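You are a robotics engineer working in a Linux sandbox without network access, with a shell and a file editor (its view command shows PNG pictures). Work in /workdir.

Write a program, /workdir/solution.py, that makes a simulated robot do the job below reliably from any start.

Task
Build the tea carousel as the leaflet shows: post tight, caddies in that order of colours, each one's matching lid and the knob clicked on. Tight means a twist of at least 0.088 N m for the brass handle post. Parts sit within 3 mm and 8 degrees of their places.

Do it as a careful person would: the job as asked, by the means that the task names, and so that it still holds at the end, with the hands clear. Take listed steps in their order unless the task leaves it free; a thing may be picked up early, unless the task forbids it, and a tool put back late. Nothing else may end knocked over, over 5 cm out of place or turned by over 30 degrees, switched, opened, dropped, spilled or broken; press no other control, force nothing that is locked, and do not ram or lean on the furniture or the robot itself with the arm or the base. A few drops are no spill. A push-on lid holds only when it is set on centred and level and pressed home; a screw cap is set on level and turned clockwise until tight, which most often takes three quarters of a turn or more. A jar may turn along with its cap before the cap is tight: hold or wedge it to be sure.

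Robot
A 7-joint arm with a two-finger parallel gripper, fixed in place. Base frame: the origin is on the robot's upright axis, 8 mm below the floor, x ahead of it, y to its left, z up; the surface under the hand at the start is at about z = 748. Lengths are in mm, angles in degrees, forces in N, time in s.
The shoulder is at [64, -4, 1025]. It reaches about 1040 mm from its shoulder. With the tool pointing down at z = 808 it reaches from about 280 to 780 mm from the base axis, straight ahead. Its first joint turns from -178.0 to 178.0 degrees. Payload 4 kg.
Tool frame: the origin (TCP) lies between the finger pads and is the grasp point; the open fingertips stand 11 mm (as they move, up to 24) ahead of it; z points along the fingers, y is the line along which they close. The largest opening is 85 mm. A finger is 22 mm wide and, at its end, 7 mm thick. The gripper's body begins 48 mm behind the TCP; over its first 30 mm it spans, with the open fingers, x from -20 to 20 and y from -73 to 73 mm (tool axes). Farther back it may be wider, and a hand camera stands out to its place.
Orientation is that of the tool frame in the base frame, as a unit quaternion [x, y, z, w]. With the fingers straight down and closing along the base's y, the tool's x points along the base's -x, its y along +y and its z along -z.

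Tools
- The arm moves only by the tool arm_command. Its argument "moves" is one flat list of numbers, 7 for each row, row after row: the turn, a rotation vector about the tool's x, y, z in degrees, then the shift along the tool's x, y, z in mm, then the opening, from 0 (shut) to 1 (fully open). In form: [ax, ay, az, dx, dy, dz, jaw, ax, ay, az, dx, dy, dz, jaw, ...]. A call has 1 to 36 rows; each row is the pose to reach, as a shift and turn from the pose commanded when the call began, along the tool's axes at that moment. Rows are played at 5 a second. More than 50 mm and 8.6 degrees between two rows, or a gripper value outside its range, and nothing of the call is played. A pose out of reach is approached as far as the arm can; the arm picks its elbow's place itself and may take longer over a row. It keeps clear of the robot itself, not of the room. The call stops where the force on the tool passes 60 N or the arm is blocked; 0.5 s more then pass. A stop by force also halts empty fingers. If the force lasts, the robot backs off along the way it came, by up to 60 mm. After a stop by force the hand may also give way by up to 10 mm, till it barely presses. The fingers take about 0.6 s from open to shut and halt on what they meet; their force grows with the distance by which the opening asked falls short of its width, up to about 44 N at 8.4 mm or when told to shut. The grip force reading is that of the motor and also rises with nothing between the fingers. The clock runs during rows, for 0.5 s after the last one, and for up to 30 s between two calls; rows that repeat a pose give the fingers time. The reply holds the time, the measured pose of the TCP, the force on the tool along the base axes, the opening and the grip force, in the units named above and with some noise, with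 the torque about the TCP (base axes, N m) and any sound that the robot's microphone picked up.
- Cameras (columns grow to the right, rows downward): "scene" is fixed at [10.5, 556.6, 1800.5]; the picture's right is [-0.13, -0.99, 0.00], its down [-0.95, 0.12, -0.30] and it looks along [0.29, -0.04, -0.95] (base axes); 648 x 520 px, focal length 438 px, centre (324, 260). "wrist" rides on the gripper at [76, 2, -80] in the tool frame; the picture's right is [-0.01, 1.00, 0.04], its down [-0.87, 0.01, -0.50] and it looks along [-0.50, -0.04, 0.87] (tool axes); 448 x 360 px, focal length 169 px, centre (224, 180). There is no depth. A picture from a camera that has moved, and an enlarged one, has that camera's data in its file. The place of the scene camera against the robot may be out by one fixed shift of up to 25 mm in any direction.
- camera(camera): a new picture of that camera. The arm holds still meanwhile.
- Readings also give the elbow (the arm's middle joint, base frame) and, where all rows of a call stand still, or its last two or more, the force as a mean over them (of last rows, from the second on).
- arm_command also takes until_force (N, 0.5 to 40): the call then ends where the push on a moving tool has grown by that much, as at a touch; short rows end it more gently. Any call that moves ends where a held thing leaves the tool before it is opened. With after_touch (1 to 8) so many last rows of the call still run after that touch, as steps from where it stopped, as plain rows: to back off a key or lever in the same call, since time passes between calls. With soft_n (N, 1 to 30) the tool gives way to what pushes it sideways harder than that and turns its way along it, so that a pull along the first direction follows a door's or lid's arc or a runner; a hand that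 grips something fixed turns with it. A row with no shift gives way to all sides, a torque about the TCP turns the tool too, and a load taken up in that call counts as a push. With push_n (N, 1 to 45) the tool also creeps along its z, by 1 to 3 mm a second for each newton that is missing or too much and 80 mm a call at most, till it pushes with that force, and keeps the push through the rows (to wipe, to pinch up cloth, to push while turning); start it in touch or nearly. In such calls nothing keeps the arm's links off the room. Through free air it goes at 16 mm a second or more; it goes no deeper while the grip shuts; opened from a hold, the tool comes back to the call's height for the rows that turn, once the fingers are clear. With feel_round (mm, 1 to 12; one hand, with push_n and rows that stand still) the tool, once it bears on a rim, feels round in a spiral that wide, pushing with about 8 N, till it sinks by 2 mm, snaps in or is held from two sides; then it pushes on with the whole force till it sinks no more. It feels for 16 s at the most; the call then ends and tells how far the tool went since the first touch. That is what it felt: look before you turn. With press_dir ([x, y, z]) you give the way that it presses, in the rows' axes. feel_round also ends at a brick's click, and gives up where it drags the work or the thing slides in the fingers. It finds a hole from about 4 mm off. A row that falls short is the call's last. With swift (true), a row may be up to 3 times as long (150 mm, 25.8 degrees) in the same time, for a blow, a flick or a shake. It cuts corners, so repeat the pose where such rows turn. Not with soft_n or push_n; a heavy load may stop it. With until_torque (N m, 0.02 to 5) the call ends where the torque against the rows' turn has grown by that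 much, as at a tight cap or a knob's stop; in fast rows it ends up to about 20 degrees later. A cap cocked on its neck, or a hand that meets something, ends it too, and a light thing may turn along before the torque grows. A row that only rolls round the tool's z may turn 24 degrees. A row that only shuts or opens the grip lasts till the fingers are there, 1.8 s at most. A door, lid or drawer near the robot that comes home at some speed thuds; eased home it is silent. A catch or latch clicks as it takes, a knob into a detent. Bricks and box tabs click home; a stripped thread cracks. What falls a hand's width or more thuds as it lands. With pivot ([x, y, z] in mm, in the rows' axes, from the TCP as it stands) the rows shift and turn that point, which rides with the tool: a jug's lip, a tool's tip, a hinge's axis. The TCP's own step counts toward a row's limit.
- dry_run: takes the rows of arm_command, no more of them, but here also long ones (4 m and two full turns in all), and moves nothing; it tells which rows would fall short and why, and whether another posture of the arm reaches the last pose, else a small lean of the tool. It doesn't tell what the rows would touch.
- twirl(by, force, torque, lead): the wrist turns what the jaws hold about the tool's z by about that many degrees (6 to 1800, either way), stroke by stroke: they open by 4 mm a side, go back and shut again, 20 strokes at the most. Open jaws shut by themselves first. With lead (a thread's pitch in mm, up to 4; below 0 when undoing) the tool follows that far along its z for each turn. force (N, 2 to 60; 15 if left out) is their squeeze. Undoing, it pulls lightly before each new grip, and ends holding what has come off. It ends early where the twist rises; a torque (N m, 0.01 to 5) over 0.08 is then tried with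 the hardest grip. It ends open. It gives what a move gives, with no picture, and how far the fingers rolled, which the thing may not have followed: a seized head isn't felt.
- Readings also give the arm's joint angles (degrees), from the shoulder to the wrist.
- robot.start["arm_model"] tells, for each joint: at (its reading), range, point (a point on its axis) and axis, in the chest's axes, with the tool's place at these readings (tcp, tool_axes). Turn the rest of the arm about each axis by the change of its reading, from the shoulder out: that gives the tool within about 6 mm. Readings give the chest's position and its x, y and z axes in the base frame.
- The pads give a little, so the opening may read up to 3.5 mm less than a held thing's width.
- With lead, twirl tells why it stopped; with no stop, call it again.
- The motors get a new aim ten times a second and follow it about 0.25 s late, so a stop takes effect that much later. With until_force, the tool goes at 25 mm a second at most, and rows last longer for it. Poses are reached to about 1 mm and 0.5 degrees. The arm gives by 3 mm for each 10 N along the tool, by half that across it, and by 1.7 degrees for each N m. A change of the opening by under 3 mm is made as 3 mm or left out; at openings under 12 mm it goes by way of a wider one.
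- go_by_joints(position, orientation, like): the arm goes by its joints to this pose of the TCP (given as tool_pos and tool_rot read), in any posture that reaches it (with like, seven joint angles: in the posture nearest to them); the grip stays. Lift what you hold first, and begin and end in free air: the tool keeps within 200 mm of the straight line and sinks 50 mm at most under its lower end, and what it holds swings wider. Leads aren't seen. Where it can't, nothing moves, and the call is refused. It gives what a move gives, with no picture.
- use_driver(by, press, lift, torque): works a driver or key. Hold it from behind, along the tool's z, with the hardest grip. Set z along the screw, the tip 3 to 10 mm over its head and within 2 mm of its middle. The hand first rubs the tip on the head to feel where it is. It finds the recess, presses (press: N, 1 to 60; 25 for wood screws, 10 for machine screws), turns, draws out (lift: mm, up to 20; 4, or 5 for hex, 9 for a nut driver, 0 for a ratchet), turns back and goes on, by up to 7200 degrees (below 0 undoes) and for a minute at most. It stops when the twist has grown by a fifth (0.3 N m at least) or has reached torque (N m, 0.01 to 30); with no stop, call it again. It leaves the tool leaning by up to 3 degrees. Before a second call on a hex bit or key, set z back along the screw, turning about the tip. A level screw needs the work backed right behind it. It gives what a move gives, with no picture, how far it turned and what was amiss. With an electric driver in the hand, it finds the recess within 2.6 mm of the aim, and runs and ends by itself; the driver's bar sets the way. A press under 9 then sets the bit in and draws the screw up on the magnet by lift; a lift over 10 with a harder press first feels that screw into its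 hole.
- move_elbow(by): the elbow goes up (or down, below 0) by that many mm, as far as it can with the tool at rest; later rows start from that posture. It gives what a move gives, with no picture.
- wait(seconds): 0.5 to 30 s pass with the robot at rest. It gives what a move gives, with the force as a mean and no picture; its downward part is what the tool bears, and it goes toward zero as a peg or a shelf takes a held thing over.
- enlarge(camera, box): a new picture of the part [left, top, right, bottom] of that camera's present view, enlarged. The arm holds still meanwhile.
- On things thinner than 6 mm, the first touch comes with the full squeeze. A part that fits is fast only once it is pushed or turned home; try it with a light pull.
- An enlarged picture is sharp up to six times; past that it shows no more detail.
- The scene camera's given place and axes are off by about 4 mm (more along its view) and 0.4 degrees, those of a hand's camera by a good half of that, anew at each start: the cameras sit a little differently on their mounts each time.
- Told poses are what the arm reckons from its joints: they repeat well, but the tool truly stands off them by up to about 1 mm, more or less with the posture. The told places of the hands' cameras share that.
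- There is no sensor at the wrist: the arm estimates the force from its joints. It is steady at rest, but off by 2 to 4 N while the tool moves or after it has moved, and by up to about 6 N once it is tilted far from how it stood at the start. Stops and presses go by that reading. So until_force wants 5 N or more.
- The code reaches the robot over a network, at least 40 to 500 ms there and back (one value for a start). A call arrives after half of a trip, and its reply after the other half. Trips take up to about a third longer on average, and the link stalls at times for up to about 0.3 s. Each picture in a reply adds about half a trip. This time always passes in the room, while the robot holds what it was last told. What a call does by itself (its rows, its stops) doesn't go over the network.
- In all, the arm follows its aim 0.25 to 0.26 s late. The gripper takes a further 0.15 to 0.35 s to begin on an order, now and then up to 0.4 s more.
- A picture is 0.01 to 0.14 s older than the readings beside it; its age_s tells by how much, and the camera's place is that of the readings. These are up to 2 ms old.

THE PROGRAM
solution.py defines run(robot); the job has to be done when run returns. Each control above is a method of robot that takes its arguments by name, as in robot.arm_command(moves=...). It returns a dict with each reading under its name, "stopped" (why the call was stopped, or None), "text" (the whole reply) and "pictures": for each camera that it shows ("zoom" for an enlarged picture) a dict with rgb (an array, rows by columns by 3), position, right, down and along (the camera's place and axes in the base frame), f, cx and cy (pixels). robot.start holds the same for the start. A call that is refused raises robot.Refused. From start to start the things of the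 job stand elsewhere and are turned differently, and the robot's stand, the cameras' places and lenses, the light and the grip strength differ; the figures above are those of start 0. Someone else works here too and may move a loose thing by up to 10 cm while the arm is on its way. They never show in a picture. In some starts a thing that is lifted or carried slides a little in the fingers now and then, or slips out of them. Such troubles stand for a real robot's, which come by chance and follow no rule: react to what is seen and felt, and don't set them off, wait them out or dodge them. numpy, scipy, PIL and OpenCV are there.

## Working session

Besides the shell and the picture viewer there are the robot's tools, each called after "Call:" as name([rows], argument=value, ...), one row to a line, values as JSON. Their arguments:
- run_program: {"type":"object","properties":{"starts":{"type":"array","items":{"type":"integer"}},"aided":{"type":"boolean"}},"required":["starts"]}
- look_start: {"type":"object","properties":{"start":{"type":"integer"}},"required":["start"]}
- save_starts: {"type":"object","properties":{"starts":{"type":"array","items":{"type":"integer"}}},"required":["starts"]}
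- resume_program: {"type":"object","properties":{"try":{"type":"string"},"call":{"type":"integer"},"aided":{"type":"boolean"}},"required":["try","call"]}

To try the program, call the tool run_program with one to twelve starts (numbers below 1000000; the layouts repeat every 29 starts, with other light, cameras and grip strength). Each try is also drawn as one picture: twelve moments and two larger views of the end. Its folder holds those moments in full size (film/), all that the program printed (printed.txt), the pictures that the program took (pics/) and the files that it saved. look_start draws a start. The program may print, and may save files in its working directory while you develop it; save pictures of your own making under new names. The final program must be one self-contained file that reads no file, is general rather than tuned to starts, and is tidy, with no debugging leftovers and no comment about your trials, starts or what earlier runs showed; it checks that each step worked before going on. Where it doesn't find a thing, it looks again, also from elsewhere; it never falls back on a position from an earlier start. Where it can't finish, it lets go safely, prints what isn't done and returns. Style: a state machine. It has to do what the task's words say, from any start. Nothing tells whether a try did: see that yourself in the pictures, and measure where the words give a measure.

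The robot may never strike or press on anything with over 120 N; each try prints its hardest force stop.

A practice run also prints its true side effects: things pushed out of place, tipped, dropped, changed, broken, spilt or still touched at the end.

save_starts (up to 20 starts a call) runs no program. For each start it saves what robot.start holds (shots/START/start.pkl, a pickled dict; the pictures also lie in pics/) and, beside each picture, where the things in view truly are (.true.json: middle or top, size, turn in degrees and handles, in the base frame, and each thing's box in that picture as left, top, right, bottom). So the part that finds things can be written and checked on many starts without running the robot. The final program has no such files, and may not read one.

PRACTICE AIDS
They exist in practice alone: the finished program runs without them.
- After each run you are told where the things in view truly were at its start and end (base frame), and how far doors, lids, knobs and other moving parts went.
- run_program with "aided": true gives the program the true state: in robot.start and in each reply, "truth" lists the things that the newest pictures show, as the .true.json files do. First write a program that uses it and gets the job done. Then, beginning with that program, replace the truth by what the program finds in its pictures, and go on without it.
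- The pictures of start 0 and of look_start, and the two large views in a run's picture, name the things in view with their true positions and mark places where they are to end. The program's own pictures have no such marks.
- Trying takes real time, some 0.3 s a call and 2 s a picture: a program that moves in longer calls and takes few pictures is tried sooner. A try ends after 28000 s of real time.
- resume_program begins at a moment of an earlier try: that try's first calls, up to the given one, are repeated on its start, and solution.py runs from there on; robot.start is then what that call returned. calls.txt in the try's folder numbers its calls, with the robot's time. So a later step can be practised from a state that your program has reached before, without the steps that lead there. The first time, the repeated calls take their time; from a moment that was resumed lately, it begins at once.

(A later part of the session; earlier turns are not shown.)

```bash
cd /workdir && wc -l src/*.py && tmp/calls 054_start57 1 240 200 | head -260
```

```text
   136 src/a_base.py
   171 src/b_arm.py
   250 src/c_shapes.py
   189 src/d_view.py
   141 src/d_zfind.py
    60 src/e_eye.py
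   117 src/f_leaflet.py
   217 src/g_bench.py
   269 src/h_plan.py
   206 src/i_hand.py
   320 src/j_look.py
   417 src/k_job.py
  2493 total
1 camera {camera: wrist}
2 m36} t 2.6 p [425.1,-78.2,1058.3] F [1.4,0.2,0.2] Mz -0.09 w 85.3 0.0 q [123,-63,56,95,56,118,176] [out of reach,approached as far as the arm can: row 9 (row 9: joint 6,7 at its end (1 is at the sho
3 camera {camera: scene}
13 m33} t 5.0 p [424.1,-77.5,1058.2] F [2.1,-0.3,0.5] Mz -0.06 w 85.3 0.0 q [123,-63,56,96,56,117,175] [out of reach,approached as far as the arm can: row 1 (row 1: joint 6,7 at its end (1 is at the s
14 m35} t 36.0 p [422.9,-75.1,1057.1] F [0.9,-0.6,0.5] Mz 0.0 w 85.3 0.0 q [123,-63,55,96,56,117,176] [out of reach,approached as far as the arm can: row 2 (row 2: joint 6,7 at its end (1 is at the sh
16 m36} t 38.4 p [422.3,-72.8,1055.2] F [0.9,-0.1,-0.2] Mz -0.08 w 85.3 0.0 q [124,-64,54,97,56,118,175] [out of reach,approached as far as the arm can: row 2 (row 2: joint 6,7 at its end (1 is at the
18 m24} t 39.7 p [422.1,-70.5,1055.2] F [0.4,0.0,-0.6] Mz 0.06 w 85.3 0.0 q [124,-64,54,97,56,118,175] [out of reach,approached as far as the arm can: row 1 (row 1: joint 6,7 at its end (1 is at the s
20 m23} t 41.2 p [422.0,-67.2,1053.2] F [0.0,-1.9,1.3] Mz 0.05 w 85.3 0.0 q [124,-64,54,98,56,117,176] [out of reach,approached as far as the arm can: row 1 (row 1: joint 6,7 at its end (1 is at the s
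22 m12} t 42.8 p [417.3,-46.5,1048.1] F [-0.5,-0.6,-0.9] Mz -0.09 w 85.3 0.1 q [127,-65,53,100,56,117,175] [out of reach,approached as far as the arm can: row 2 (row 2: joint 6,7 at its end (1 is at t
24 m13} t 45.3 p [428.6,159.1,953.2] F [0.5,-0.3,-1.2] Mz -0.08 w 85.3 0.0 q [170,-68,73,105,70,118,175] [out of reach,approached as far as the arm can: row 7 (row 7: joint 6,7 at its end (1 is at the
26 m12} t 51.0 p [431.2,173.5,951.8] F [2.2,-1.1,-0.2] Mz -0.13 w 85.3 0.0 q [172,-69,72,104,71,118,175] [out of reach,approached as far as the arm can: row 3 (row 3: joint 6,7 at its end (1 is at the
28 m13} t 52.7 p [430.8,177.2,950.8] F [2.7,0.8,0.3] Mz -0.09 w 85.3 0.1 q [172,-69,72,104,72,117,175] [out of reach,approached as far as the arm can: row 2 (row 2: joint 6,7 at its end (1 is at the s
30 m14} t 54.3 p [431.1,179.2,951.2] F [2.3,0.2,-0.9] Mz -0.09 w 85.3 0.0 q [172,-69,72,104,72,117,176] [out of reach,approached as far as the arm can: row 2 (row 2: joint 6,7 at its end (1 is at the 
32 m11} t 59.6 p [526.6,37.5,883.0] F [-0.01,-0.22,-0.54] Mz -0.07 w 85.3 0.0 q [139,-76,75,110,83,95,172] 
33 m3} t 60.8 p [526.7,37.3,885.3] F [0.0,1.73,0.12] Mz -0.16 w 85.3 0.0 q [138,-76,74,111,83,94,172] 
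35 m8} t 63.2 p [556.8,54.4,884.0] F [0.6,-2.2,0.9] Mz 0.24 w 85.3 0.0 q [145,-84,67,104,90,106,175] [out of reach,approached as far as the arm can: row 3 (row 3: joint 7 at its end (1 is at the shoul
36 m5} t 64.0 p [558.1,54.5,882.9] F [1.5,-1.2,0.5] Mz 0.23 w 85.3 0.1 q [145,-84,68,104,90,105,175] [out of reach,approached as far as the arm can: row 1 (row 1: joint 7 at its end (1 is at the shoul
38 m10} t 67.4 p [364.5,16.8,889.0] F [-0.03,-0.19,0.15] Mz 0.02 w 85.3 0.1 q [133,-76,64,127,63,100,156] 
40 m12} t 70.4 p [536.5,-29.9,886.4] F [-0.3,-0.5,0.3] Mz -0.01 w 85.3 0.0 q [139,-90,59,103,90,117,176] [out of reach,approached as far as the arm can: row 6 (row 6: joint 6,7 at its end (1 is at the
42 m10} t 72.4 p [543.5,-12.7,886.7] F [0.9,0.2,-0.8] Mz 0.04 w 85.3 0.1 q [142,-90,59,103,91,117,175] [out of reach,approached as far as the arm can: row 3 (row 3: joint 6,7 at its end (1 is at the s
44 m18} t 84.1 p [543.4,-13.0,886.5] F [0.9,0.1,-0.8] Mz 0.05 w 85.3 0.0 q [141,-90,59,103,91,117,175] [out of reach,approached as far as the arm can: row 2 (row 2: joint 6,7 at its end (1 is at the s
46 m11} t 97.8 p [346.0,124.5,883.9] F [1.24,-1.07,-0.05] Mz -0.03 w 85.3 0.0 q [151,-72,63,137,70,94,149] 
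48 m15} t 113.3 p [422.2,326.8,886.1] F [1.0,-0.2,0.7] Mz 0.02 w 85.3 0.0 q [176,-61,92,107,74,76,174] [out of reach,approached as far as the arm can: row 7 (row 7: joint 1,7 at its end (1 is at the s
50 m16} t 123.4 p [422.5,326.9,885.7] F [1.3,-0.5,0.9] Mz 0.03 w 85.3 0.0 q [175,-61,92,107,73,75,175] [out of reach,approached as far as the arm can: row 2 (row 2: joint 1,7 at its end (1 is at the s
52 m19} t 134.8 p [422.5,326.8,885.8] F [1.3,0.3,0.5] Mz -0.02 w 85.3 0.1 q [175,-61,91,107,74,76,175] [out of reach,approached as far as the arm can: row 2 (row 2: joint 1,7 at its end (1 is at the s
54 m11} t 149.2 p [451.1,112.5,857.6] F [0.51,-1.31,0.81] Mz 0.03 w 85.3 0.0 q [148,-68,86,111,68,85,176] 
56 m8} t 152.2 p [352.2,181.6,856.5] F [0.62,-0.84,-0.06] Mz -0.06 w 85.3 0.1 q [160,-65,84,123,66,82,168] 
58 m12} t 155.6 p [528.3,74.8,856.5] F [2.1,0.5,-0.1] Mz 0.02 w 85.3 0.0 q [149,-90,65,107,91,111,176] [out of reach,approached as far as the arm can: row 7 (row 7: joint 7 at its end (1 is at the sho
60 m10} t 157.6 p [536.7,33.2,855.8] F [0.2,0.2,1.2] Mz -0.05 w 85.3 0.0 q [145,-91,64,107,92,113,175] [out of reach,approached as far as the arm can: row 3 (row 3: joint 7 at its end (1 is at the sho
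62 m18} t 161.8 p [433.5,320.3,855.9] F [0.0,-1.3,0.1] Mz 0.02 w 85.3 0.0 q [176,-70,88,105,78,82,175] [out of reach,approached as far as the arm can: row 9 (row 9: joint 1,7 at its end (1 is at the s
64 m10} t 164.6 p [463.9,307.6,855.9] F [1.0,0.9,-0.6] Mz 0.07 w 85.3 0.0 q [175,-82,75,103,88,98,175] [out of reach,approached as far as the arm can: row 3 (row 3: joint 1,7 at its end (1 is at the s
66 m9} t 168.8 p [415.5,323.8,862.3] F [1.4,0.2,0.9] Mz 0.07 w 85.3 0.0 q [175,-69,87,109,79,81,175] [out of reach,approached as far as the arm can: row 4 (row 4: joint 1,7 at its end (1 is at the sho
68 m17} t 170.5 p [413.2,322.4,861.8] F [0.3,-0.5,0.4] Mz 0.1 w 85.3 0.1 q [175,-72,84,109,80,84,175] [out of reach,approached as far as the arm can: row 3 (row 3: joint 1,7 at its end (1 is at the sh
70 m10} t 186.0 p [417.2,324.7,863.0] F [0.5,-1.1,-0.9] Mz 0.07 w 85.3 0.0 q [175,-72,84,109,81,84,176] [out of reach,approached as far as the arm can: row 2 (row 2: joint 1,7 at its end (1 is at the 
72 m10} t 192.4 p [419.5,325.8,863.0] F [0.1,-1.2,-0.2] Mz 0.11 w 85.3 0.1 q [175,-72,84,109,81,84,176] [out of reach,approached as far as the arm can: row 2 (row 2: joint 1,7 at its end (1 is at the 
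74 m36} t 197.5 p [419.5,325.8,862.8] F [-0.4,-0.4,0.5] Mz 0.12 w 85.3 0.1 q [175,-73,83,109,82,85,176] [out of reach,approached as far as the arm can: row 2 (row 2: joint 1,7 at its end (1 is at the 
76 m33} t 202.4 p [418.6,325.4,862.8] F [0.6,-1.1,1.6] Mz 0.07 w 85.3 0.1 q [175,-74,82,110,83,86,175] [out of reach,approached as far as the arm can: row 2 (row 2: joint 1,7 at its end (1 is at the s
78 m36} t 210.4 p [417.1,323.9,887.4] F [0.9,-0.9,-0.6] Mz 0.08 w 85.3 0.0 q [175,-73,78,109,82,89,176] [out of reach,approached as far as the arm can: row 2 (row 2: joint 1,7 at its end (1 is at the 
79 camera {camera: scene}
89 m27} t 213.0 p [413.5,316.6,888.9] F [1.1,-0.8,-0.2] Mz 0.03 w 85.3 0.1 q [175,-76,74,110,83,94,175] [out of reach,approached as far as the arm can: row 1 (row 1: joint 1,7 at its end (1 is at the 
90 m10} t 215.9 p [412.5,323.6,888.1] F [1.9,-1.1,0.4] Mz 0.06 w 85.3 0.0 q [175,-73,77,110,82,90,175] [out of reach,approached as far as the arm can: row 2 (row 2: joint 1,7 at its end (1 is at the s
92 m15} t 217.7 p [411.7,324.0,887.3] F [1.7,-1.9,0.9] Mz 0.07 w 85.3 0.0 q [175,-73,77,110,82,90,175] [out of reach,approached as far as the arm can: row 2 (row 2: joint 1,7 at its end (1 is at the s
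94 m10} t 221.3 p [450.8,113.9,858.7] F [1.7,0.06,-0.27] Mz 0.0 w 85.3 0.0 q [150,-76,78,111,73,96,172] 
95 m3} t 222.5 p [450.1,114.5,856.7] F [1.33,0.91,0.28] Mz 0.04 w 85.3 0.1 q [150,-76,78,112,73,96,171] 
97 m8} t 225.6 p [351.0,181.0,857.1] F [1.16,-0.64,0.44] Mz 0.11 w 85.3 0.0 q [161,-73,77,123,69,91,163] 
99 m11} t 231.9 p [336.6,-64.6,889.0] F [-0.42,-0.17,-0.19] Mz -0.11 w 85.3 0.0 q [115,-73,65,130,60,97,154] 
101 m21} t 239.6 p [335.7,-66.7,885.3] F [1.1,-1.6,-0.7] Mz 0.04 w 85.3 0.1 q [125,-88,50,130,61,118,175] [out of reach,approached as far as the arm can: row 7 (row 7: joint 6,7 at its end (1 is at th
102 m15} t 240.7 p [334.7,-66.4,885.1] F [1.1,-0.9,-0.8] Mz 0.04 w 85.3 0.0 q [125,-88,50,131,60,117,175] [out of reach,approached as far as the arm can: row 2 (row 2: joint 6,7 at its end (1 is at th
104 m20} t 247.5 p [334.3,-64.5,885.1] F [1.4,0.0,-0.8] Mz 0.07 w 85.3 0.1 q [125,-88,50,131,60,117,175] [out of reach,approached as far as the arm can: row 3 (row 3: joint 6,7 at its end (1 is at the
105 m18} t 248.6 p [332.8,-63.6,884.8] F [0.8,0.0,-0.2] Mz 0.09 w 85.3 0.0 q [125,-88,50,131,60,117,176] [out of reach,approached as far as the arm can: row 2 (row 2: joint 6,7 at its end (1 is at the
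107 m19} t 256.8 p [390.2,146.1,884.2] F [1.6,-1.0,0.3] Mz -0.04 w 85.3 0.0 q [162,-89,55,122,74,117,175] [out of reach,approached as far as the arm can: row 7 (row 7: joint 6,7 at its end (1 is at th
109 m13} t 272.5 p [390.8,149.2,884.2] F [0.8,-1.1,-0.4] Mz -0.03 w 85.3 0.1 q [162,-89,55,121,74,117,175] [out of reach,approached as far as the arm can: row 2 (row 2: joint 6,7 at its end (1 is at t
111 m13} t 276.0 p [392.6,158.9,883.9] F [1.0,-1.3,0.2] Mz 0.08 w 85.3 0.0 q [163,-89,56,121,75,117,175] [out of reach,approached as far as the arm can: row 2 (row 2: joint 6,7 at its end (1 is at the
113 m36} t 282.4 p [390.7,159.2,928.3] F [1.5,2.0,1.0] Mz 0.05 w 85.3 0.1 q [163,-83,52,117,70,117,175] [out of reach,approached as far as the arm can: row 2 (row 2: joint 6,7 at its end (1 is at the 
114 camera {camera: scene}
124 m27} t 284.9 p [389.7,157.9,927.8] F [1.5,0.3,0.8] Mz 0.09 w 85.3 0.3 q [163,-83,52,118,70,117,175] [out of reach,approached as far as the arm can: row 1 (row 1: joint 6,7 at its end (1 is at the 
125 m9} t 289.3 p [361.4,16.1,891.9] F [1.6,-0.36,-0.91] Mz 0.14 w 85.3 0.0 q [134,-78,62,127,63,104,169] 
127 m8} t 292.3 p [369.2,125.8,857.8] F [0.9,0.32,-0.43] Mz 0.12 w 85.3 0.0 q [154,-80,69,125,70,101,174] 
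129 m14} t 294.7 p [382.0,216.9,858.7] F [0.9,-0.8,0.0] Mz -0.14 w 85.3 0.1 q [173,-93,59,118,80,118,175] [out of reach,approached as far as the arm can: row 4 (row 4: joint 6,7 at its end (1 is at th
131 m8} t 297.8 p [401.3,183.1,858.0] F [0.8,0.7,0.7] Mz 0.04 w 85.3 0.1 q [167,-93,58,117,80,118,176] [out of reach,approached as far as the arm can: row 3 (row 3: joint 6,7 at its end (1 is at the s
133 m15} t 300.6 p [400.6,185.4,859.4] F [0.2,-0.3,1.8] Mz -0.03 w 85.3 0.1 q [168,-93,59,117,80,118,175] [out of reach,approached as far as the arm can: row 2 (row 2: joint 6,7 at its end (1 is at th
135 m36} t 302.5 p [400.7,186.2,859.3] F [-0.4,-1.1,1.2] Mz -0.03 w 85.3 0.1 q [168,-93,59,117,80,118,175] [out of reach,approached as far as the arm can: row 2 (row 2: joint 6,7 at its end (1 is at t
137 m34} t 304.3 p [399.6,186.6,859.0] F [-0.6,-0.7,0.3] Mz 0.01 w 85.3 0.0 q [168,-93,59,117,80,118,175] [out of reach,approached as far as the arm can: row 2 (row 2: joint 6,7 at its end (1 is at th
139 m16} t 307.9 p [399.2,190.2,859.9] F [1.4,0.0,0.7] Mz -0.05 w 85.3 0.1 q [168,-92,59,117,80,118,175] [out of reach,approached as far as the arm can: row 2 (row 2: joint 6,7 at its end (1 is at the
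141 m15} t 310.7 p [398.9,191.4,859.4] F [0.6,-1.2,0.8] Mz -0.04 w 85.3 0.0 q [168,-92,59,117,80,118,175] [out of reach,approached as far as the arm can: row 2 (row 2: joint 6,7 at its end (1 is at th
143 m11} t 313.9 p [410.3,245.7,867.2] F [0.0,0.1,0.3] Mz -0.07 w 85.3 0.0 q [175,-92,60,112,85,117,175] [out of reach,approached as far as the arm can: row 4 (row 4: joint 1,6,7 at its end (1 is at t
145 m19} t 321.0 p [410.4,245.7,867.2] F [0.1,0.2,0.2] Mz -0.07 w 85.3 0.1 q [175,-92,60,112,85,117,175] [out of reach,approached as far as the arm can: row 2 (row 2: joint 1,6,7 at its end (1 is at t
147 m23} t 328.4 p [409.0,245.3,867.1] F [0.6,-0.6,-0.7] Mz -0.03 w 85.3 0.0 q [175,-92,59,112,85,117,175] [out of reach,approached as far as the arm can: row 2 (row 2: joint 1,6,7 at its end (1 is at
149 m13} t 338.7 p [337.4,-79.1,858.5] F [2.7,-0.15,0.96] Mz -0.01 w 85.3 0.1 q [116,-83,63,132,66,105,164] 
151 m27} t 348.1 p [337.7,-78.0,860.2] F [0.2,0.3,-1.0] Mz 0.03 w 85.3 0.0 q [123,-91,54,132,65,117,175] [out of reach,approached as far as the arm can: row 5 (row 5: joint 6,7 at its end (1 is at the
152 m23} t 349.1 p [337.5,-76.7,860.2] F [0.6,1.0,-1.4] Mz 0.0 w 85.3 0.1 q [123,-91,54,132,65,117,175] [out of reach,approached as far as the arm can: row 2 (row 2: joint 6,7 at its end (1 is at the 
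154 m28} t 358.5 p [336.4,-76.3,860.1] F [1.0,0.9,-1.1] Mz 0.0 w 85.3 0.1 q [123,-91,54,132,65,117,176] [out of reach,approached as far as the arm can: row 3 (row 3: joint 6,7 at its end (1 is at the 
155 m26} t 359.5 p [335.3,-74.3,860.3] F [1.6,0.2,-0.7] Mz 0.01 w 85.3 0.0 q [123,-91,53,133,64,117,175] [out of reach,approached as far as the arm can: row 2 (row 2: joint 6,7 at its end (1 is at the
157 m17} t 376.0 p [394.3,65.5,881.5] F [1.3,0.3,-0.6] Mz 0.01 w 85.3 0.1 q [148,-91,51,128,72,117,175] [out of reach,approached as far as the arm can: row 6 (row 6: joint 6,7 at its end (1 is at the 
159 m16} t 378.6 p [395.2,73.5,881.6] F [1.1,-1.6,-1.1] Mz 0.03 w 85.3 0.0 q [149,-90,52,128,73,117,175] [out of reach,approached as far as the arm can: row 2 (row 2: joint 6,7 at its end (1 is at the
161 m14} t 381.4 p [399.1,101.9,885.0] F [-0.5,-2.0,-0.3] Mz 0.22 w 85.3 0.0 q [154,-90,51,126,74,117,175] [out of reach,approached as far as the arm can: row 3 (row 3: joint 6,7 at its end (1 is at t
163 m9} t 388.3 p [463.8,196.7,951.4] F [0.65,-0.17,-0.4] Mz 0.02 w 85.3 0.0 q [159,-71,66,108,75,100,175] 
165 m7} t 392.5 p [430.0,209.7,911.5] F [2.07,0.4,-0.25] Mz 0.02 w 85.3 0.1 q [161,-74,69,116,77,98,167] 
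167 m16} t 399.3 p [439.8,209.4,917.1] F [0.2,-0.4,-0.3] Mz 0.06 w 85.3 0.1 q [169,-86,56,112,83,117,175] [out of reach,approached as far as the arm can: row 4 (row 4: joint 6,7 at its end (1 is at th
169 m7} t 403.6 p [428.4,209.3,911.6] F [0.22,-0.18,0.76] Mz 0.05 w 85.3 0.1 q [165,-81,61,116,80,108,165] 
171 m16} t 410.5 p [431.8,209.7,912.4] F [-1.0,-0.3,-0.8] Mz 0.11 w 85.3 0.1 q [169,-86,55,114,82,117,175] [out of reach,approached as far as the arm can: row 4 (row 4: joint 6,7 at its end (1 is at t
172 m13} t 411.5 p [430.3,210.6,912.3] F [-0.3,-0.7,-0.3] Mz 0.1 w 85.3 0.1 q [169,-86,55,114,82,117,175] [out of reach,approached as far as the arm can: row 2 (row 2: joint 6,7 at its end (1 is at th
174 m18} t 417.9 p [428.7,210.7,912.1] F [-0.3,0.0,-0.3] Mz 0.12 w 85.3 0.0 q [169,-86,56,115,82,117,175] [out of reach,approached as far as the arm can: row 3 (row 3: joint 6,7 at its end (1 is at th
175 m16} t 418.9 p [426.9,210.5,912.3] F [-0.9,-0.8,-0.2] Mz 0.11 w 85.3 0.1 q [169,-86,56,115,82,117,175] [out of reach,approached as far as the arm can: row 2 (row 2: joint 6,7 at its end (1 is at t
177 m13} t 427.0 p [492.7,-20.4,981.8] F [0.7,0.2,-0.9] Mz 0.04 w 85.3 0.0 q [136,-78,52,107,77,117,175] [out of reach,approached as far as the arm can: row 8 (row 8: joint 6,7 at its end (1 is at the
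179 m7} t 433.0 p [499.7,-6.8,986.7] F [-0.5,-0.8,-0.5] Mz 0.07 w 85.3 0.2 q [138,-77,53,105,77,117,176] [out of reach,approached as far as the arm can: row 3 (row 3: joint 6,7 at its end (1 is at the
180 m5} t 434.0 p [504.5,5.6,990.9] F [-0.2,-0.6,-1.1] Mz -0.05 w 85.3 0.1 q [140,-77,53,104,78,117,175] [out of reach,approached as far as the arm can: row 2 (row 2: joint 6,7 at its end (1 is at the
182 m10} t 439.3 p [498.0,106.6,999.4] F [0.2,-0.5,-0.3] Mz 0.08 w 85.3 0.0 q [154,-76,53,102,78,118,175] [out of reach,approached as far as the arm can: row 5 (row 5: joint 6,7 at its end (1 is at th
184 m11} t 444.4 p [437.4,245.4,1004.8] F [1.1,-1.9,1.1] Mz 0.08 w 85.3 0.2 q [173,-75,52,101,77,118,175] [out of reach,approached as far as the arm can: row 6 (row 6: joint 6,7 at its end (1 is at th
186 m11} t 446.0 p [436.6,247.8,1003.9] F [0.8,-2.1,0.4] Mz -0.01 w 85.3 0.2 q [173,-75,52,102,78,117,176] [out of reach,approached as far as the arm can: row 2 (row 2: joint 6,7 at its end (1 is at t
188 m10} t 450.6 p [414.0,272.0,1003.9] F [-0.4,-1.4,0.1] Mz -0.12 w 85.3 0.1 q [175,-73,54,103,76,114,175] [out of reach,approached as far as the arm can: row 3 (row 3: joint 1,7 at its end (1 is at 
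190 m16} t 458.9 p [376.2,-89.2,1016.3] F [0.1,0.4,1.2] Mz 0.06 w 85.3 0.0 q [119,-71,47,109,55,118,176] [out of reach,approached as far as the arm can: row 11 (row 11: joint 6,7 at its end (1 is at t
192 m10} t 462.2 p [384.2,-145.2,884.4] F [2.02,-0.88,1.23] Mz 0.08 w 85.3 0.0 q [106,-77,64,130,75,99,155] 
193 m3} t 463.4 p [385.4,-147.2,884.6] F [1.55,-0.54,-0.35] Mz 0.09 w 85.3 0.0 q [106,-77,65,130,75,99,155] 
195 m16} t 470.4 p [388.6,-152.3,885.3] F [1.9,-0.9,0.4] Mz 0.07 w 85.3 0.1 q [113,-89,54,125,76,117,176] [out of reach,approached as far as the arm can: row 6 (row 6: joint 6,7 at its end (1 is at th
196 m11} t 471.5 p [387.8,-151.3,885.4] F [1.8,-0.8,-1.0] Mz 0.04 w 85.3 0.0 q [114,-88,54,126,76,118,176] [out of reach,approached as far as the arm can: row 2 (row 2: joint 6,7 at its end (1 is at t
198 m17} t 478.0 p [387.1,-149.0,885.1] F [0.6,-0.6,-0.7] Mz 0.06 w 85.3 0.1 q [114,-88,54,126,75,117,176] [out of reach,approached as far as the arm can: row 3 (row 3: joint 6,7 at its end (1 is at t
199 m15} t 478.9 p [387.0,-148.1,885.3] F [1.5,-0.7,0.1] Mz 0.07 w 85.3 0.0 q [114,-88,54,126,75,117,176] [out of reach,approached as far as the arm can: row 2 (row 2: joint 6,7 at its end (1 is at th
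201 m9} t 489.1 p [390.5,-144.9,889.7] F [1.12,0.22,0.52] Mz -0.02 w 85.3 0.0 q [107,-78,63,129,76,102,156] 
203 m17} t 498.5 p [410.2,-114.3,929.0] F [-0.1,-0.9,0.0] Mz 0.05 w 85.3 0.0 q [120,-82,52,120,71,118,175] [out of reach,approached as far as the arm can: row 6 (row 6: joint 6,7 at its end (1 is at t
205 m11} t 504.1 p [405.0,-22.4,963.3] F [0.6,0.1,0.2] Mz 0.06 w 85.3 0.1 q [134,-76,52,117,63,117,175] [out of reach,approached as far as the arm can: row 4 (row 4: joint 6,7 at its end (1 is at the 
207 m13} t 508.8 p [344.6,148.7,998.1] F [-0.6,0.2,1.5] Mz -0.1 w 85.3 0.1 q [163,-71,50,113,55,118,176] [out of reach,approached as far as the arm can: row 7 (row 7: joint 6,7 at its end (1 is at the
209 m12} t 520.9 p [291.6,203.7,1004.9] F [0.6,-0.7,1.0] Mz 0.07 w 85.3 0.0 q [175,-69,49,114,53,116,175] [out of reach,approached as far as the arm can: row 4 (row 4: joint 1,6,7 at its end (1 is at 
211 m18} t 529.5 p [318.7,174.3,1004.5] F [0.9,0.5,0.4] Mz 0.08 w 85.3 0.1 q [169,-70,48,114,54,118,176] [out of reach,approached as far as the arm can: row 3 (row 3: joint 6,7 at its end (1 is at the
213 m15} t 531.1 p [324.3,170.2,1003.3] F [-0.1,-0.4,0.6] Mz 0.02 w 85.3 0.0 q [169,-70,48,114,54,118,175] [out of reach,approached as far as the arm can: row 2 (row 2: joint 6,7 at its end (1 is at t
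215 m15} t 532.6 p [330.4,168.8,1000.7] F [-0.2,-0.1,0.3] Mz 0.0 w 85.3 0.0 q [168,-71,49,114,55,118,175] [out of reach,approached as far as the arm can: row 2 (row 2: joint 6,7 at its end (1 is at th
217 m27} t 539.6 p [330.4,168.9,999.4] F [0.1,0.0,0.1] Mz 0.0 w 85.3 0.1 q [168,-71,49,114,55,118,175] [out of reach,approached as far as the arm can: row 2 (row 2: joint 6,7 at its end (1 is at the s
219 m30} t 546.9 p [330.3,168.8,998.6] F [0.1,-0.4,-0.1] Mz 0.05 w 85.3 0.1 q [168,-71,49,114,55,118,175] [out of reach,approached as far as the arm can: row 2 (row 2: joint 6,7 at its end (1 is at th
221 m15} t 554.6 p [332.3,168.5,997.6] F [-0.3,-0.9,-0.2] Mz 0.11 w 85.3 0.1 q [168,-71,49,114,56,118,175] [out of reach,approached as far as the arm can: row 2 (row 2: joint 6,7 at its end (1 is at t
223 m14} t 561.6 p [339.9,166.7,995.6] F [0.3,0.0,0.6] Mz 0.09 w 85.3 0.0 q [167,-72,49,114,57,118,175] [out of reach,approached as far as the arm can: row 2 (row 2: joint 6,7 at its end (1 is at the 
225 m24} t 568.8 p [339.8,166.8,994.4] F [1.0,0.0,1.0] Mz 0.12 w 85.3 0.0 q [167,-72,49,114,57,118,175] [out of reach,approached as far as the arm can: row 2 (row 2: joint 6,7 at its end (1 is at the 
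227 m14} t 576.9 p [345.0,165.7,993.2] F [1.4,-1.4,0.5] Mz 0.06 w 85.3 0.0 q [167,-72,49,114,58,118,175] [out of reach,approached as far as the arm can: row 2 (row 2: joint 6,7 at its end (1 is at the
229 m13} t 582.6 p [346.8,167.1,993.4] F [0.7,-1.9,0.5] Mz 0.01 w 85.3 0.0 q [167,-72,50,114,58,118,175] [out of reach,approached as far as the arm can: row 2 (row 2: joint 6,7 at its end (1 is at the
231 m13} t 586.9 p [348.4,169.9,993.5] F [0.0,-2.4,0.7] Mz 0.07 w 85.3 0.1 q [167,-72,50,114,59,118,175] [out of reach,approached as far as the arm can: row 2 (row 2: joint 6,7 at its end (1 is at the
233 m12} t 590.3 p [349.2,177.7,993.6] F [0.4,0.4,-0.4] Mz 0.12 w 85.3 0.0 q [168,-72,50,114,60,117,175] [out of reach,approached as far as the arm can: row 2 (row 2: joint 6,7 at its end (1 is at the
235 m15} t 594.2 p [343.7,230.7,995.3] F [1.3,-1.1,-0.9] Mz 0.07 w 85.3 0.1 q [176,-72,53,110,63,116,175] [out of reach,approached as far as the arm can: row 3 (row 3: joint 1,6,7 at its end (1 is at 
237 m29} t 599.4 p [343.3,230.3,995.3] F [1.5,-1.4,-0.7] Mz 0.09 w 63.2 0.1 q [175,-72,52,110,63,116,175] [out of reach,approached as far as the arm can: row 2 (row 2: joint 1,6,7 at its end (1 is at 
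238 m4} t 600.8 p [343.2,230.3,995.3] F [1.48,-1.5,-0.7] Mz 0.09 w 63.2 0.1 q [175,-72,52,110,63,116,175] 
239 m3} t 602.4 p [343.3,230.3,995.2] F [1.87,-1.5,-0.98] Mz 0.08 w 69.3 0.1 q [175,-72,52,110,63,116,176] 
240 m6} t 603.8 p [339.1,228.6,1022.3] F [1.1,-0.6,-0.5] Mz -0.04 w 69.3 0.0 q [175,-69,51,108,61,117,176] [out of reach,approached as far as the arm can: row 4 (row 4: joint 1,6,7 at its end (1 is at
```

```bash
cd /workdir && cat src/b_arm.py
```

```text
# ---------------------------------------------------------------- the arm

FULL_OPENING = 85.0
ROW_SHIFT, ROW_TURN, MOST_ROWS = 45.0, 8.0, 36
MAST = np.array([-55.0, 180.0, 0.0])  # the robot's own camera mast


class Arm:
    """Moves of the tool in the base frame, and a reckoning of what the arm can reach."""

    def __init__(self, robot):
        self.robot = robot
        self.clicked = False
        self.missed = []  # the poses of which the arm has fallen short
        self.note(robot.start)
        self.jaw = min(self.width, FULL_OPENING)
        model = robot.start["arm_model"]
        points = np.array(model["point"]) + robot.start["chest position"]
        tcp = np.array(model["tcp"]) + robot.start["chest position"]
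        self.hinges = list(zip(points, np.array(model["axis"]), model["at"]))
        self.first_pose = Pose(tcp, np.transpose(model["tool_axes"]))
        self.shoulder = np.array([points[0][0], points[0][1], points[1][2]])
        self.upper = length(points[3] - points[1])
        self.fore = length(points[5] - points[3])
        self.hand = length(tcp - points[5])

    def note(self, reading):
        self.reading = reading
        self.pose = Pose(np.array(reading["tool_pos"], float), Rotation.from_quat(reading["tool_rot"]).as_matrix())
        self.width = float(reading["gripper_width"])
        self.force = np.array(reading.get("mean force", reading["force"]), float)
        self.twist = float(reading["moment"][2])
        self.angles = np.array(reading["joint angles"], float)
        self.bend, self.roll = self.angles[5:]
        sounds = " ".join(line for line in reading.get("text", "").splitlines() if line.startswith("heard"))
        self.clicked |= "snap" in sounds or "click" in sounds

    def call(self, control, **arguments):
        self.note(getattr(self.robot, control)(**arguments))
        return self.reading["stopped"]

    def bearing(self, point):
        return azimuth(point - self.shoulder)

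    def wrist(self, pose):
        return pose.p - pose.R[:, 2] * self.hand

    def within_reach(self, pose):
        """The pose, drawn in toward the shoulder as far as the arm's length demands."""
        to_wrist = self.wrist(pose) - self.shoulder
        most = np.sqrt(max((self.upper + self.fore - 3.0) ** 2 - to_wrist[2] ** 2, 1.0))
        return pose.shifted(-unit(flat(to_wrist)) * max(0.0, length(flat(to_wrist)) - most))

    def pose_at(self, angles):
        pose = self.first_pose
        for (point, axis, first), angle in zip(self.hinges[::-1], angles[::-1]):
            pose = pose.turned(axis * (angle - first), point)
        return pose

    def joints(self, pose):
        """Rough joint angles for this pose with the elbow up, or None where it is too far."""
        to_wrist = self.wrist(pose) - self.shoulder
        span = length(to_wrist)
        if not abs(self.upper - self.fore) < span < self.upper + self.fore:
            return None
        out = unit(flat(to_wrist))
        side = np.array([-out[1], out[0], 0.0])
        at_shoulder = np.arccos((self.upper ** 2 + span ** 2 - self.fore ** 2) / (2 * self.upper * span))
        at_elbow = np.arccos((span ** 2 - self.upper ** 2 - self.fore ** 2) / (2 * self.upper * self.fore))
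        pitch = np.arccos(to_wrist[2] / span) - at_shoulder
        forearm = out * np.sin(pitch + at_elbow) + UP * np.cos(pitch + at_elbow)
        under = out * np.cos(pitch + at_elbow) - UP * np.sin(pitch + at_elbow)
        x, y, z = pose.R.T
        twist = np.arctan2(z @ side, z @ under)
        hinge = side * np.cos(twist) - under * np.sin(twist)
        bend = np.arccos(np.clip(z @ forearm, -1, 1))
        roll = np.arctan2(x @ hinge, -y @ hinge)
        return np.degrees([np.arctan2(out[1], out[0]), pitch, 0.0, at_elbow, -twist, bend, roll])

    def least_bend(self, pose):
        """The wrist's bend in this pose with the elbow at its worst; about 0 the wrist may snap over backward."""
        to_wrist = self.wrist(pose) - self.shoulder
        span = length(to_wrist)
        at_wrist = np.arccos((self.fore ** 2 + span ** 2 - self.upper ** 2) / (2 * self.fore * span))
        return angle_between(pose.R[:, 2], to_wrist) - np.degrees(at_wrist)

    def strain(self, pose):
        """0 for an easy pose, more near the arm's limits, infinite beyond them."""
        q = self.joints(pose)
        if q is None or not (13 < q[3] < 138 and 12 < q[5] < 112 and abs(q[4]) < 140 and abs(q[6]) < 153):
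            return np.inf
        if q[0] > 128 or min(length(flat(point) - MAST) for point in (pose.p, self.wrist(pose))) < 145:
            return np.inf
        misses = sum(length(flat(pose.p - old.p)) < 40 and np.trace(pose.R.T @ old.R) > 2.85 for old in self.missed)
        return (max(0, 8 - q[1]) / 8 + max(0, 35 - q[3]) / 15 + max(0, 30 - q[5]) / 15 + max(0, q[5] - 100) / 15
                + max(0, abs(q[4]) - 90) / 40 + max(0, abs(q[6]) - 125) / 25 + max(0, q[0] - 104) / 8
                + np.clip(10 - self.least_bend(pose), 0, 10) / 3 + 4 * misses)

    def between(self, a, b, shift=ROW_SHIFT, spin=ROW_TURN):
        """Poses from a (left out) to b on a straight line, never rolling through the wrist's stop."""
        (head_a, lean_a), (head_b, lean_b) = heading_and_lean(a.R), heading_and_lean(b.R)
        roll = wrap(head_b - head_a)

        def path(shares):
            return [self.within_reach(Pose(a.p + (b.p - a.p) * t,
                                           attitude(head_a + roll * t, lean_a + (lean_b - lean_a) * t)))
                    for t in shares]

        wrist = np.unwrap([q[6] for q in map(self.joints, path(np.linspace(0, 1, 13))) if q is not None], period=360)
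        if len(wrist) and abs(wrist[-1]) > 180:
            roll -= 360 * np.sign(wrist[-1])
        tipped = length(lean_b - lean_a)
        rows = max(length(b.p - a.p) / shift, (np.hypot(roll, tipped) + 0.4 * min(abs(roll), tipped)) / spin)
        steps = [0.3] if rows <= 0.3 else [0.3, 0.3] if rows <= 0.6 else [0.4, *[1.0] * int(np.ceil(rows - 0.8)), 0.4]
        return path(np.cumsum(steps) / np.sum(steps))

    def move(self, *goals, shift=ROW_SHIFT, spin=ROW_TURN, opening=None, **options):
        """Goes through these poses and takes the new opening past the first; gives the reason of a stop, or None."""
        steps, last = [], self.pose
        for goal in goals:
            steps += [(pose, self.jaw) for pose in self.between(last, goal, shift, spin)]
            last, self.jaw = goal, self.jaw if opening is None else min(opening, FULL_OPENING)
        steps += [(last, self.jaw)] * 2
        for first in range(0, len(steps) - 1, MOST_ROWS - 1):
            rows = steps[first:first + MOST_ROWS]
            moves = [float(v) for pose, jaw in rows
                     for v in (*turn_vector(self.pose.R.T @ pose.R), *self.pose.inward(pose.p), jaw / FULL_OPENING)]
            stopped = self.call("arm_command", moves=moves, **options)
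            if stopped or not self.is_at(rows[-1][0], ROW_TURN):
                return stopped
        return None

    def go(self, *goals, strict=True, **options):
        """A move through free air; if strict, it has to arrive."""
        stopped = self.move(*goals, **options)
        if not stopped and not self.is_at(goals[-1], 1.5) and length(flat(goals[-1].p - self.pose.p)) < 60:
            stopped = self.move(goals[-1])
        if stopped:
            raise Setback(stopped)
        if not self.is_at(goals[-1], 4.0):
            self.missed.append(goals[-1])
            if strict:
                raise Setback("the arm fell short of its aim")

    def regain_posture(self):
        """Bends a wrist that has snapped over backward forward again; the hand swings out and up on the way."""
        back, usual = self.pose, self.joints(self.pose)
        with suppress(self.robot.Refused):
            for angles in np.linspace(self.angles, [*usual[:5], -22.0, usual[6]], 3)[1:]:
                pose = self.pose_at(angles)
                self.call("go_by_joints", position=pose.p.tolist(), like=angles.tolist(),
                          orientation=Rotation.from_matrix(pose.R).as_quat().tolist())
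        self.go(back)

    def is_at(self, pose, tolerance):
        return max(length(pose.p - self.pose.p), length(turn_vector(self.pose.R.T @ pose.R))) < tolerance

    def stay(self, count=2, **options):
        return self.call("arm_command", moves=[0, 0, 0, 0, 0, 0, self.jaw / FULL_OPENING] * count, **options)

    def set_jaw(self, opening):
        self.jaw = float(np.clip(opening, 0, FULL_OPENING))
        return self.stay(3)

    def roll_by(self, angle, advance=0.0, step=22.0):
        """Rolls about the tool's own axis, clockwise as seen from the wrist, and goes along it meanwhile."""
        count = int(abs(angle) / step) + 1
        moves = [float(v) for t in np.arange(1, count + 1) / count
                 for v in (0, 0, angle * t, 0, 0, advance * t, self.jaw / FULL_OPENING)]
        return self.call("arm_command", moves=moves)
```

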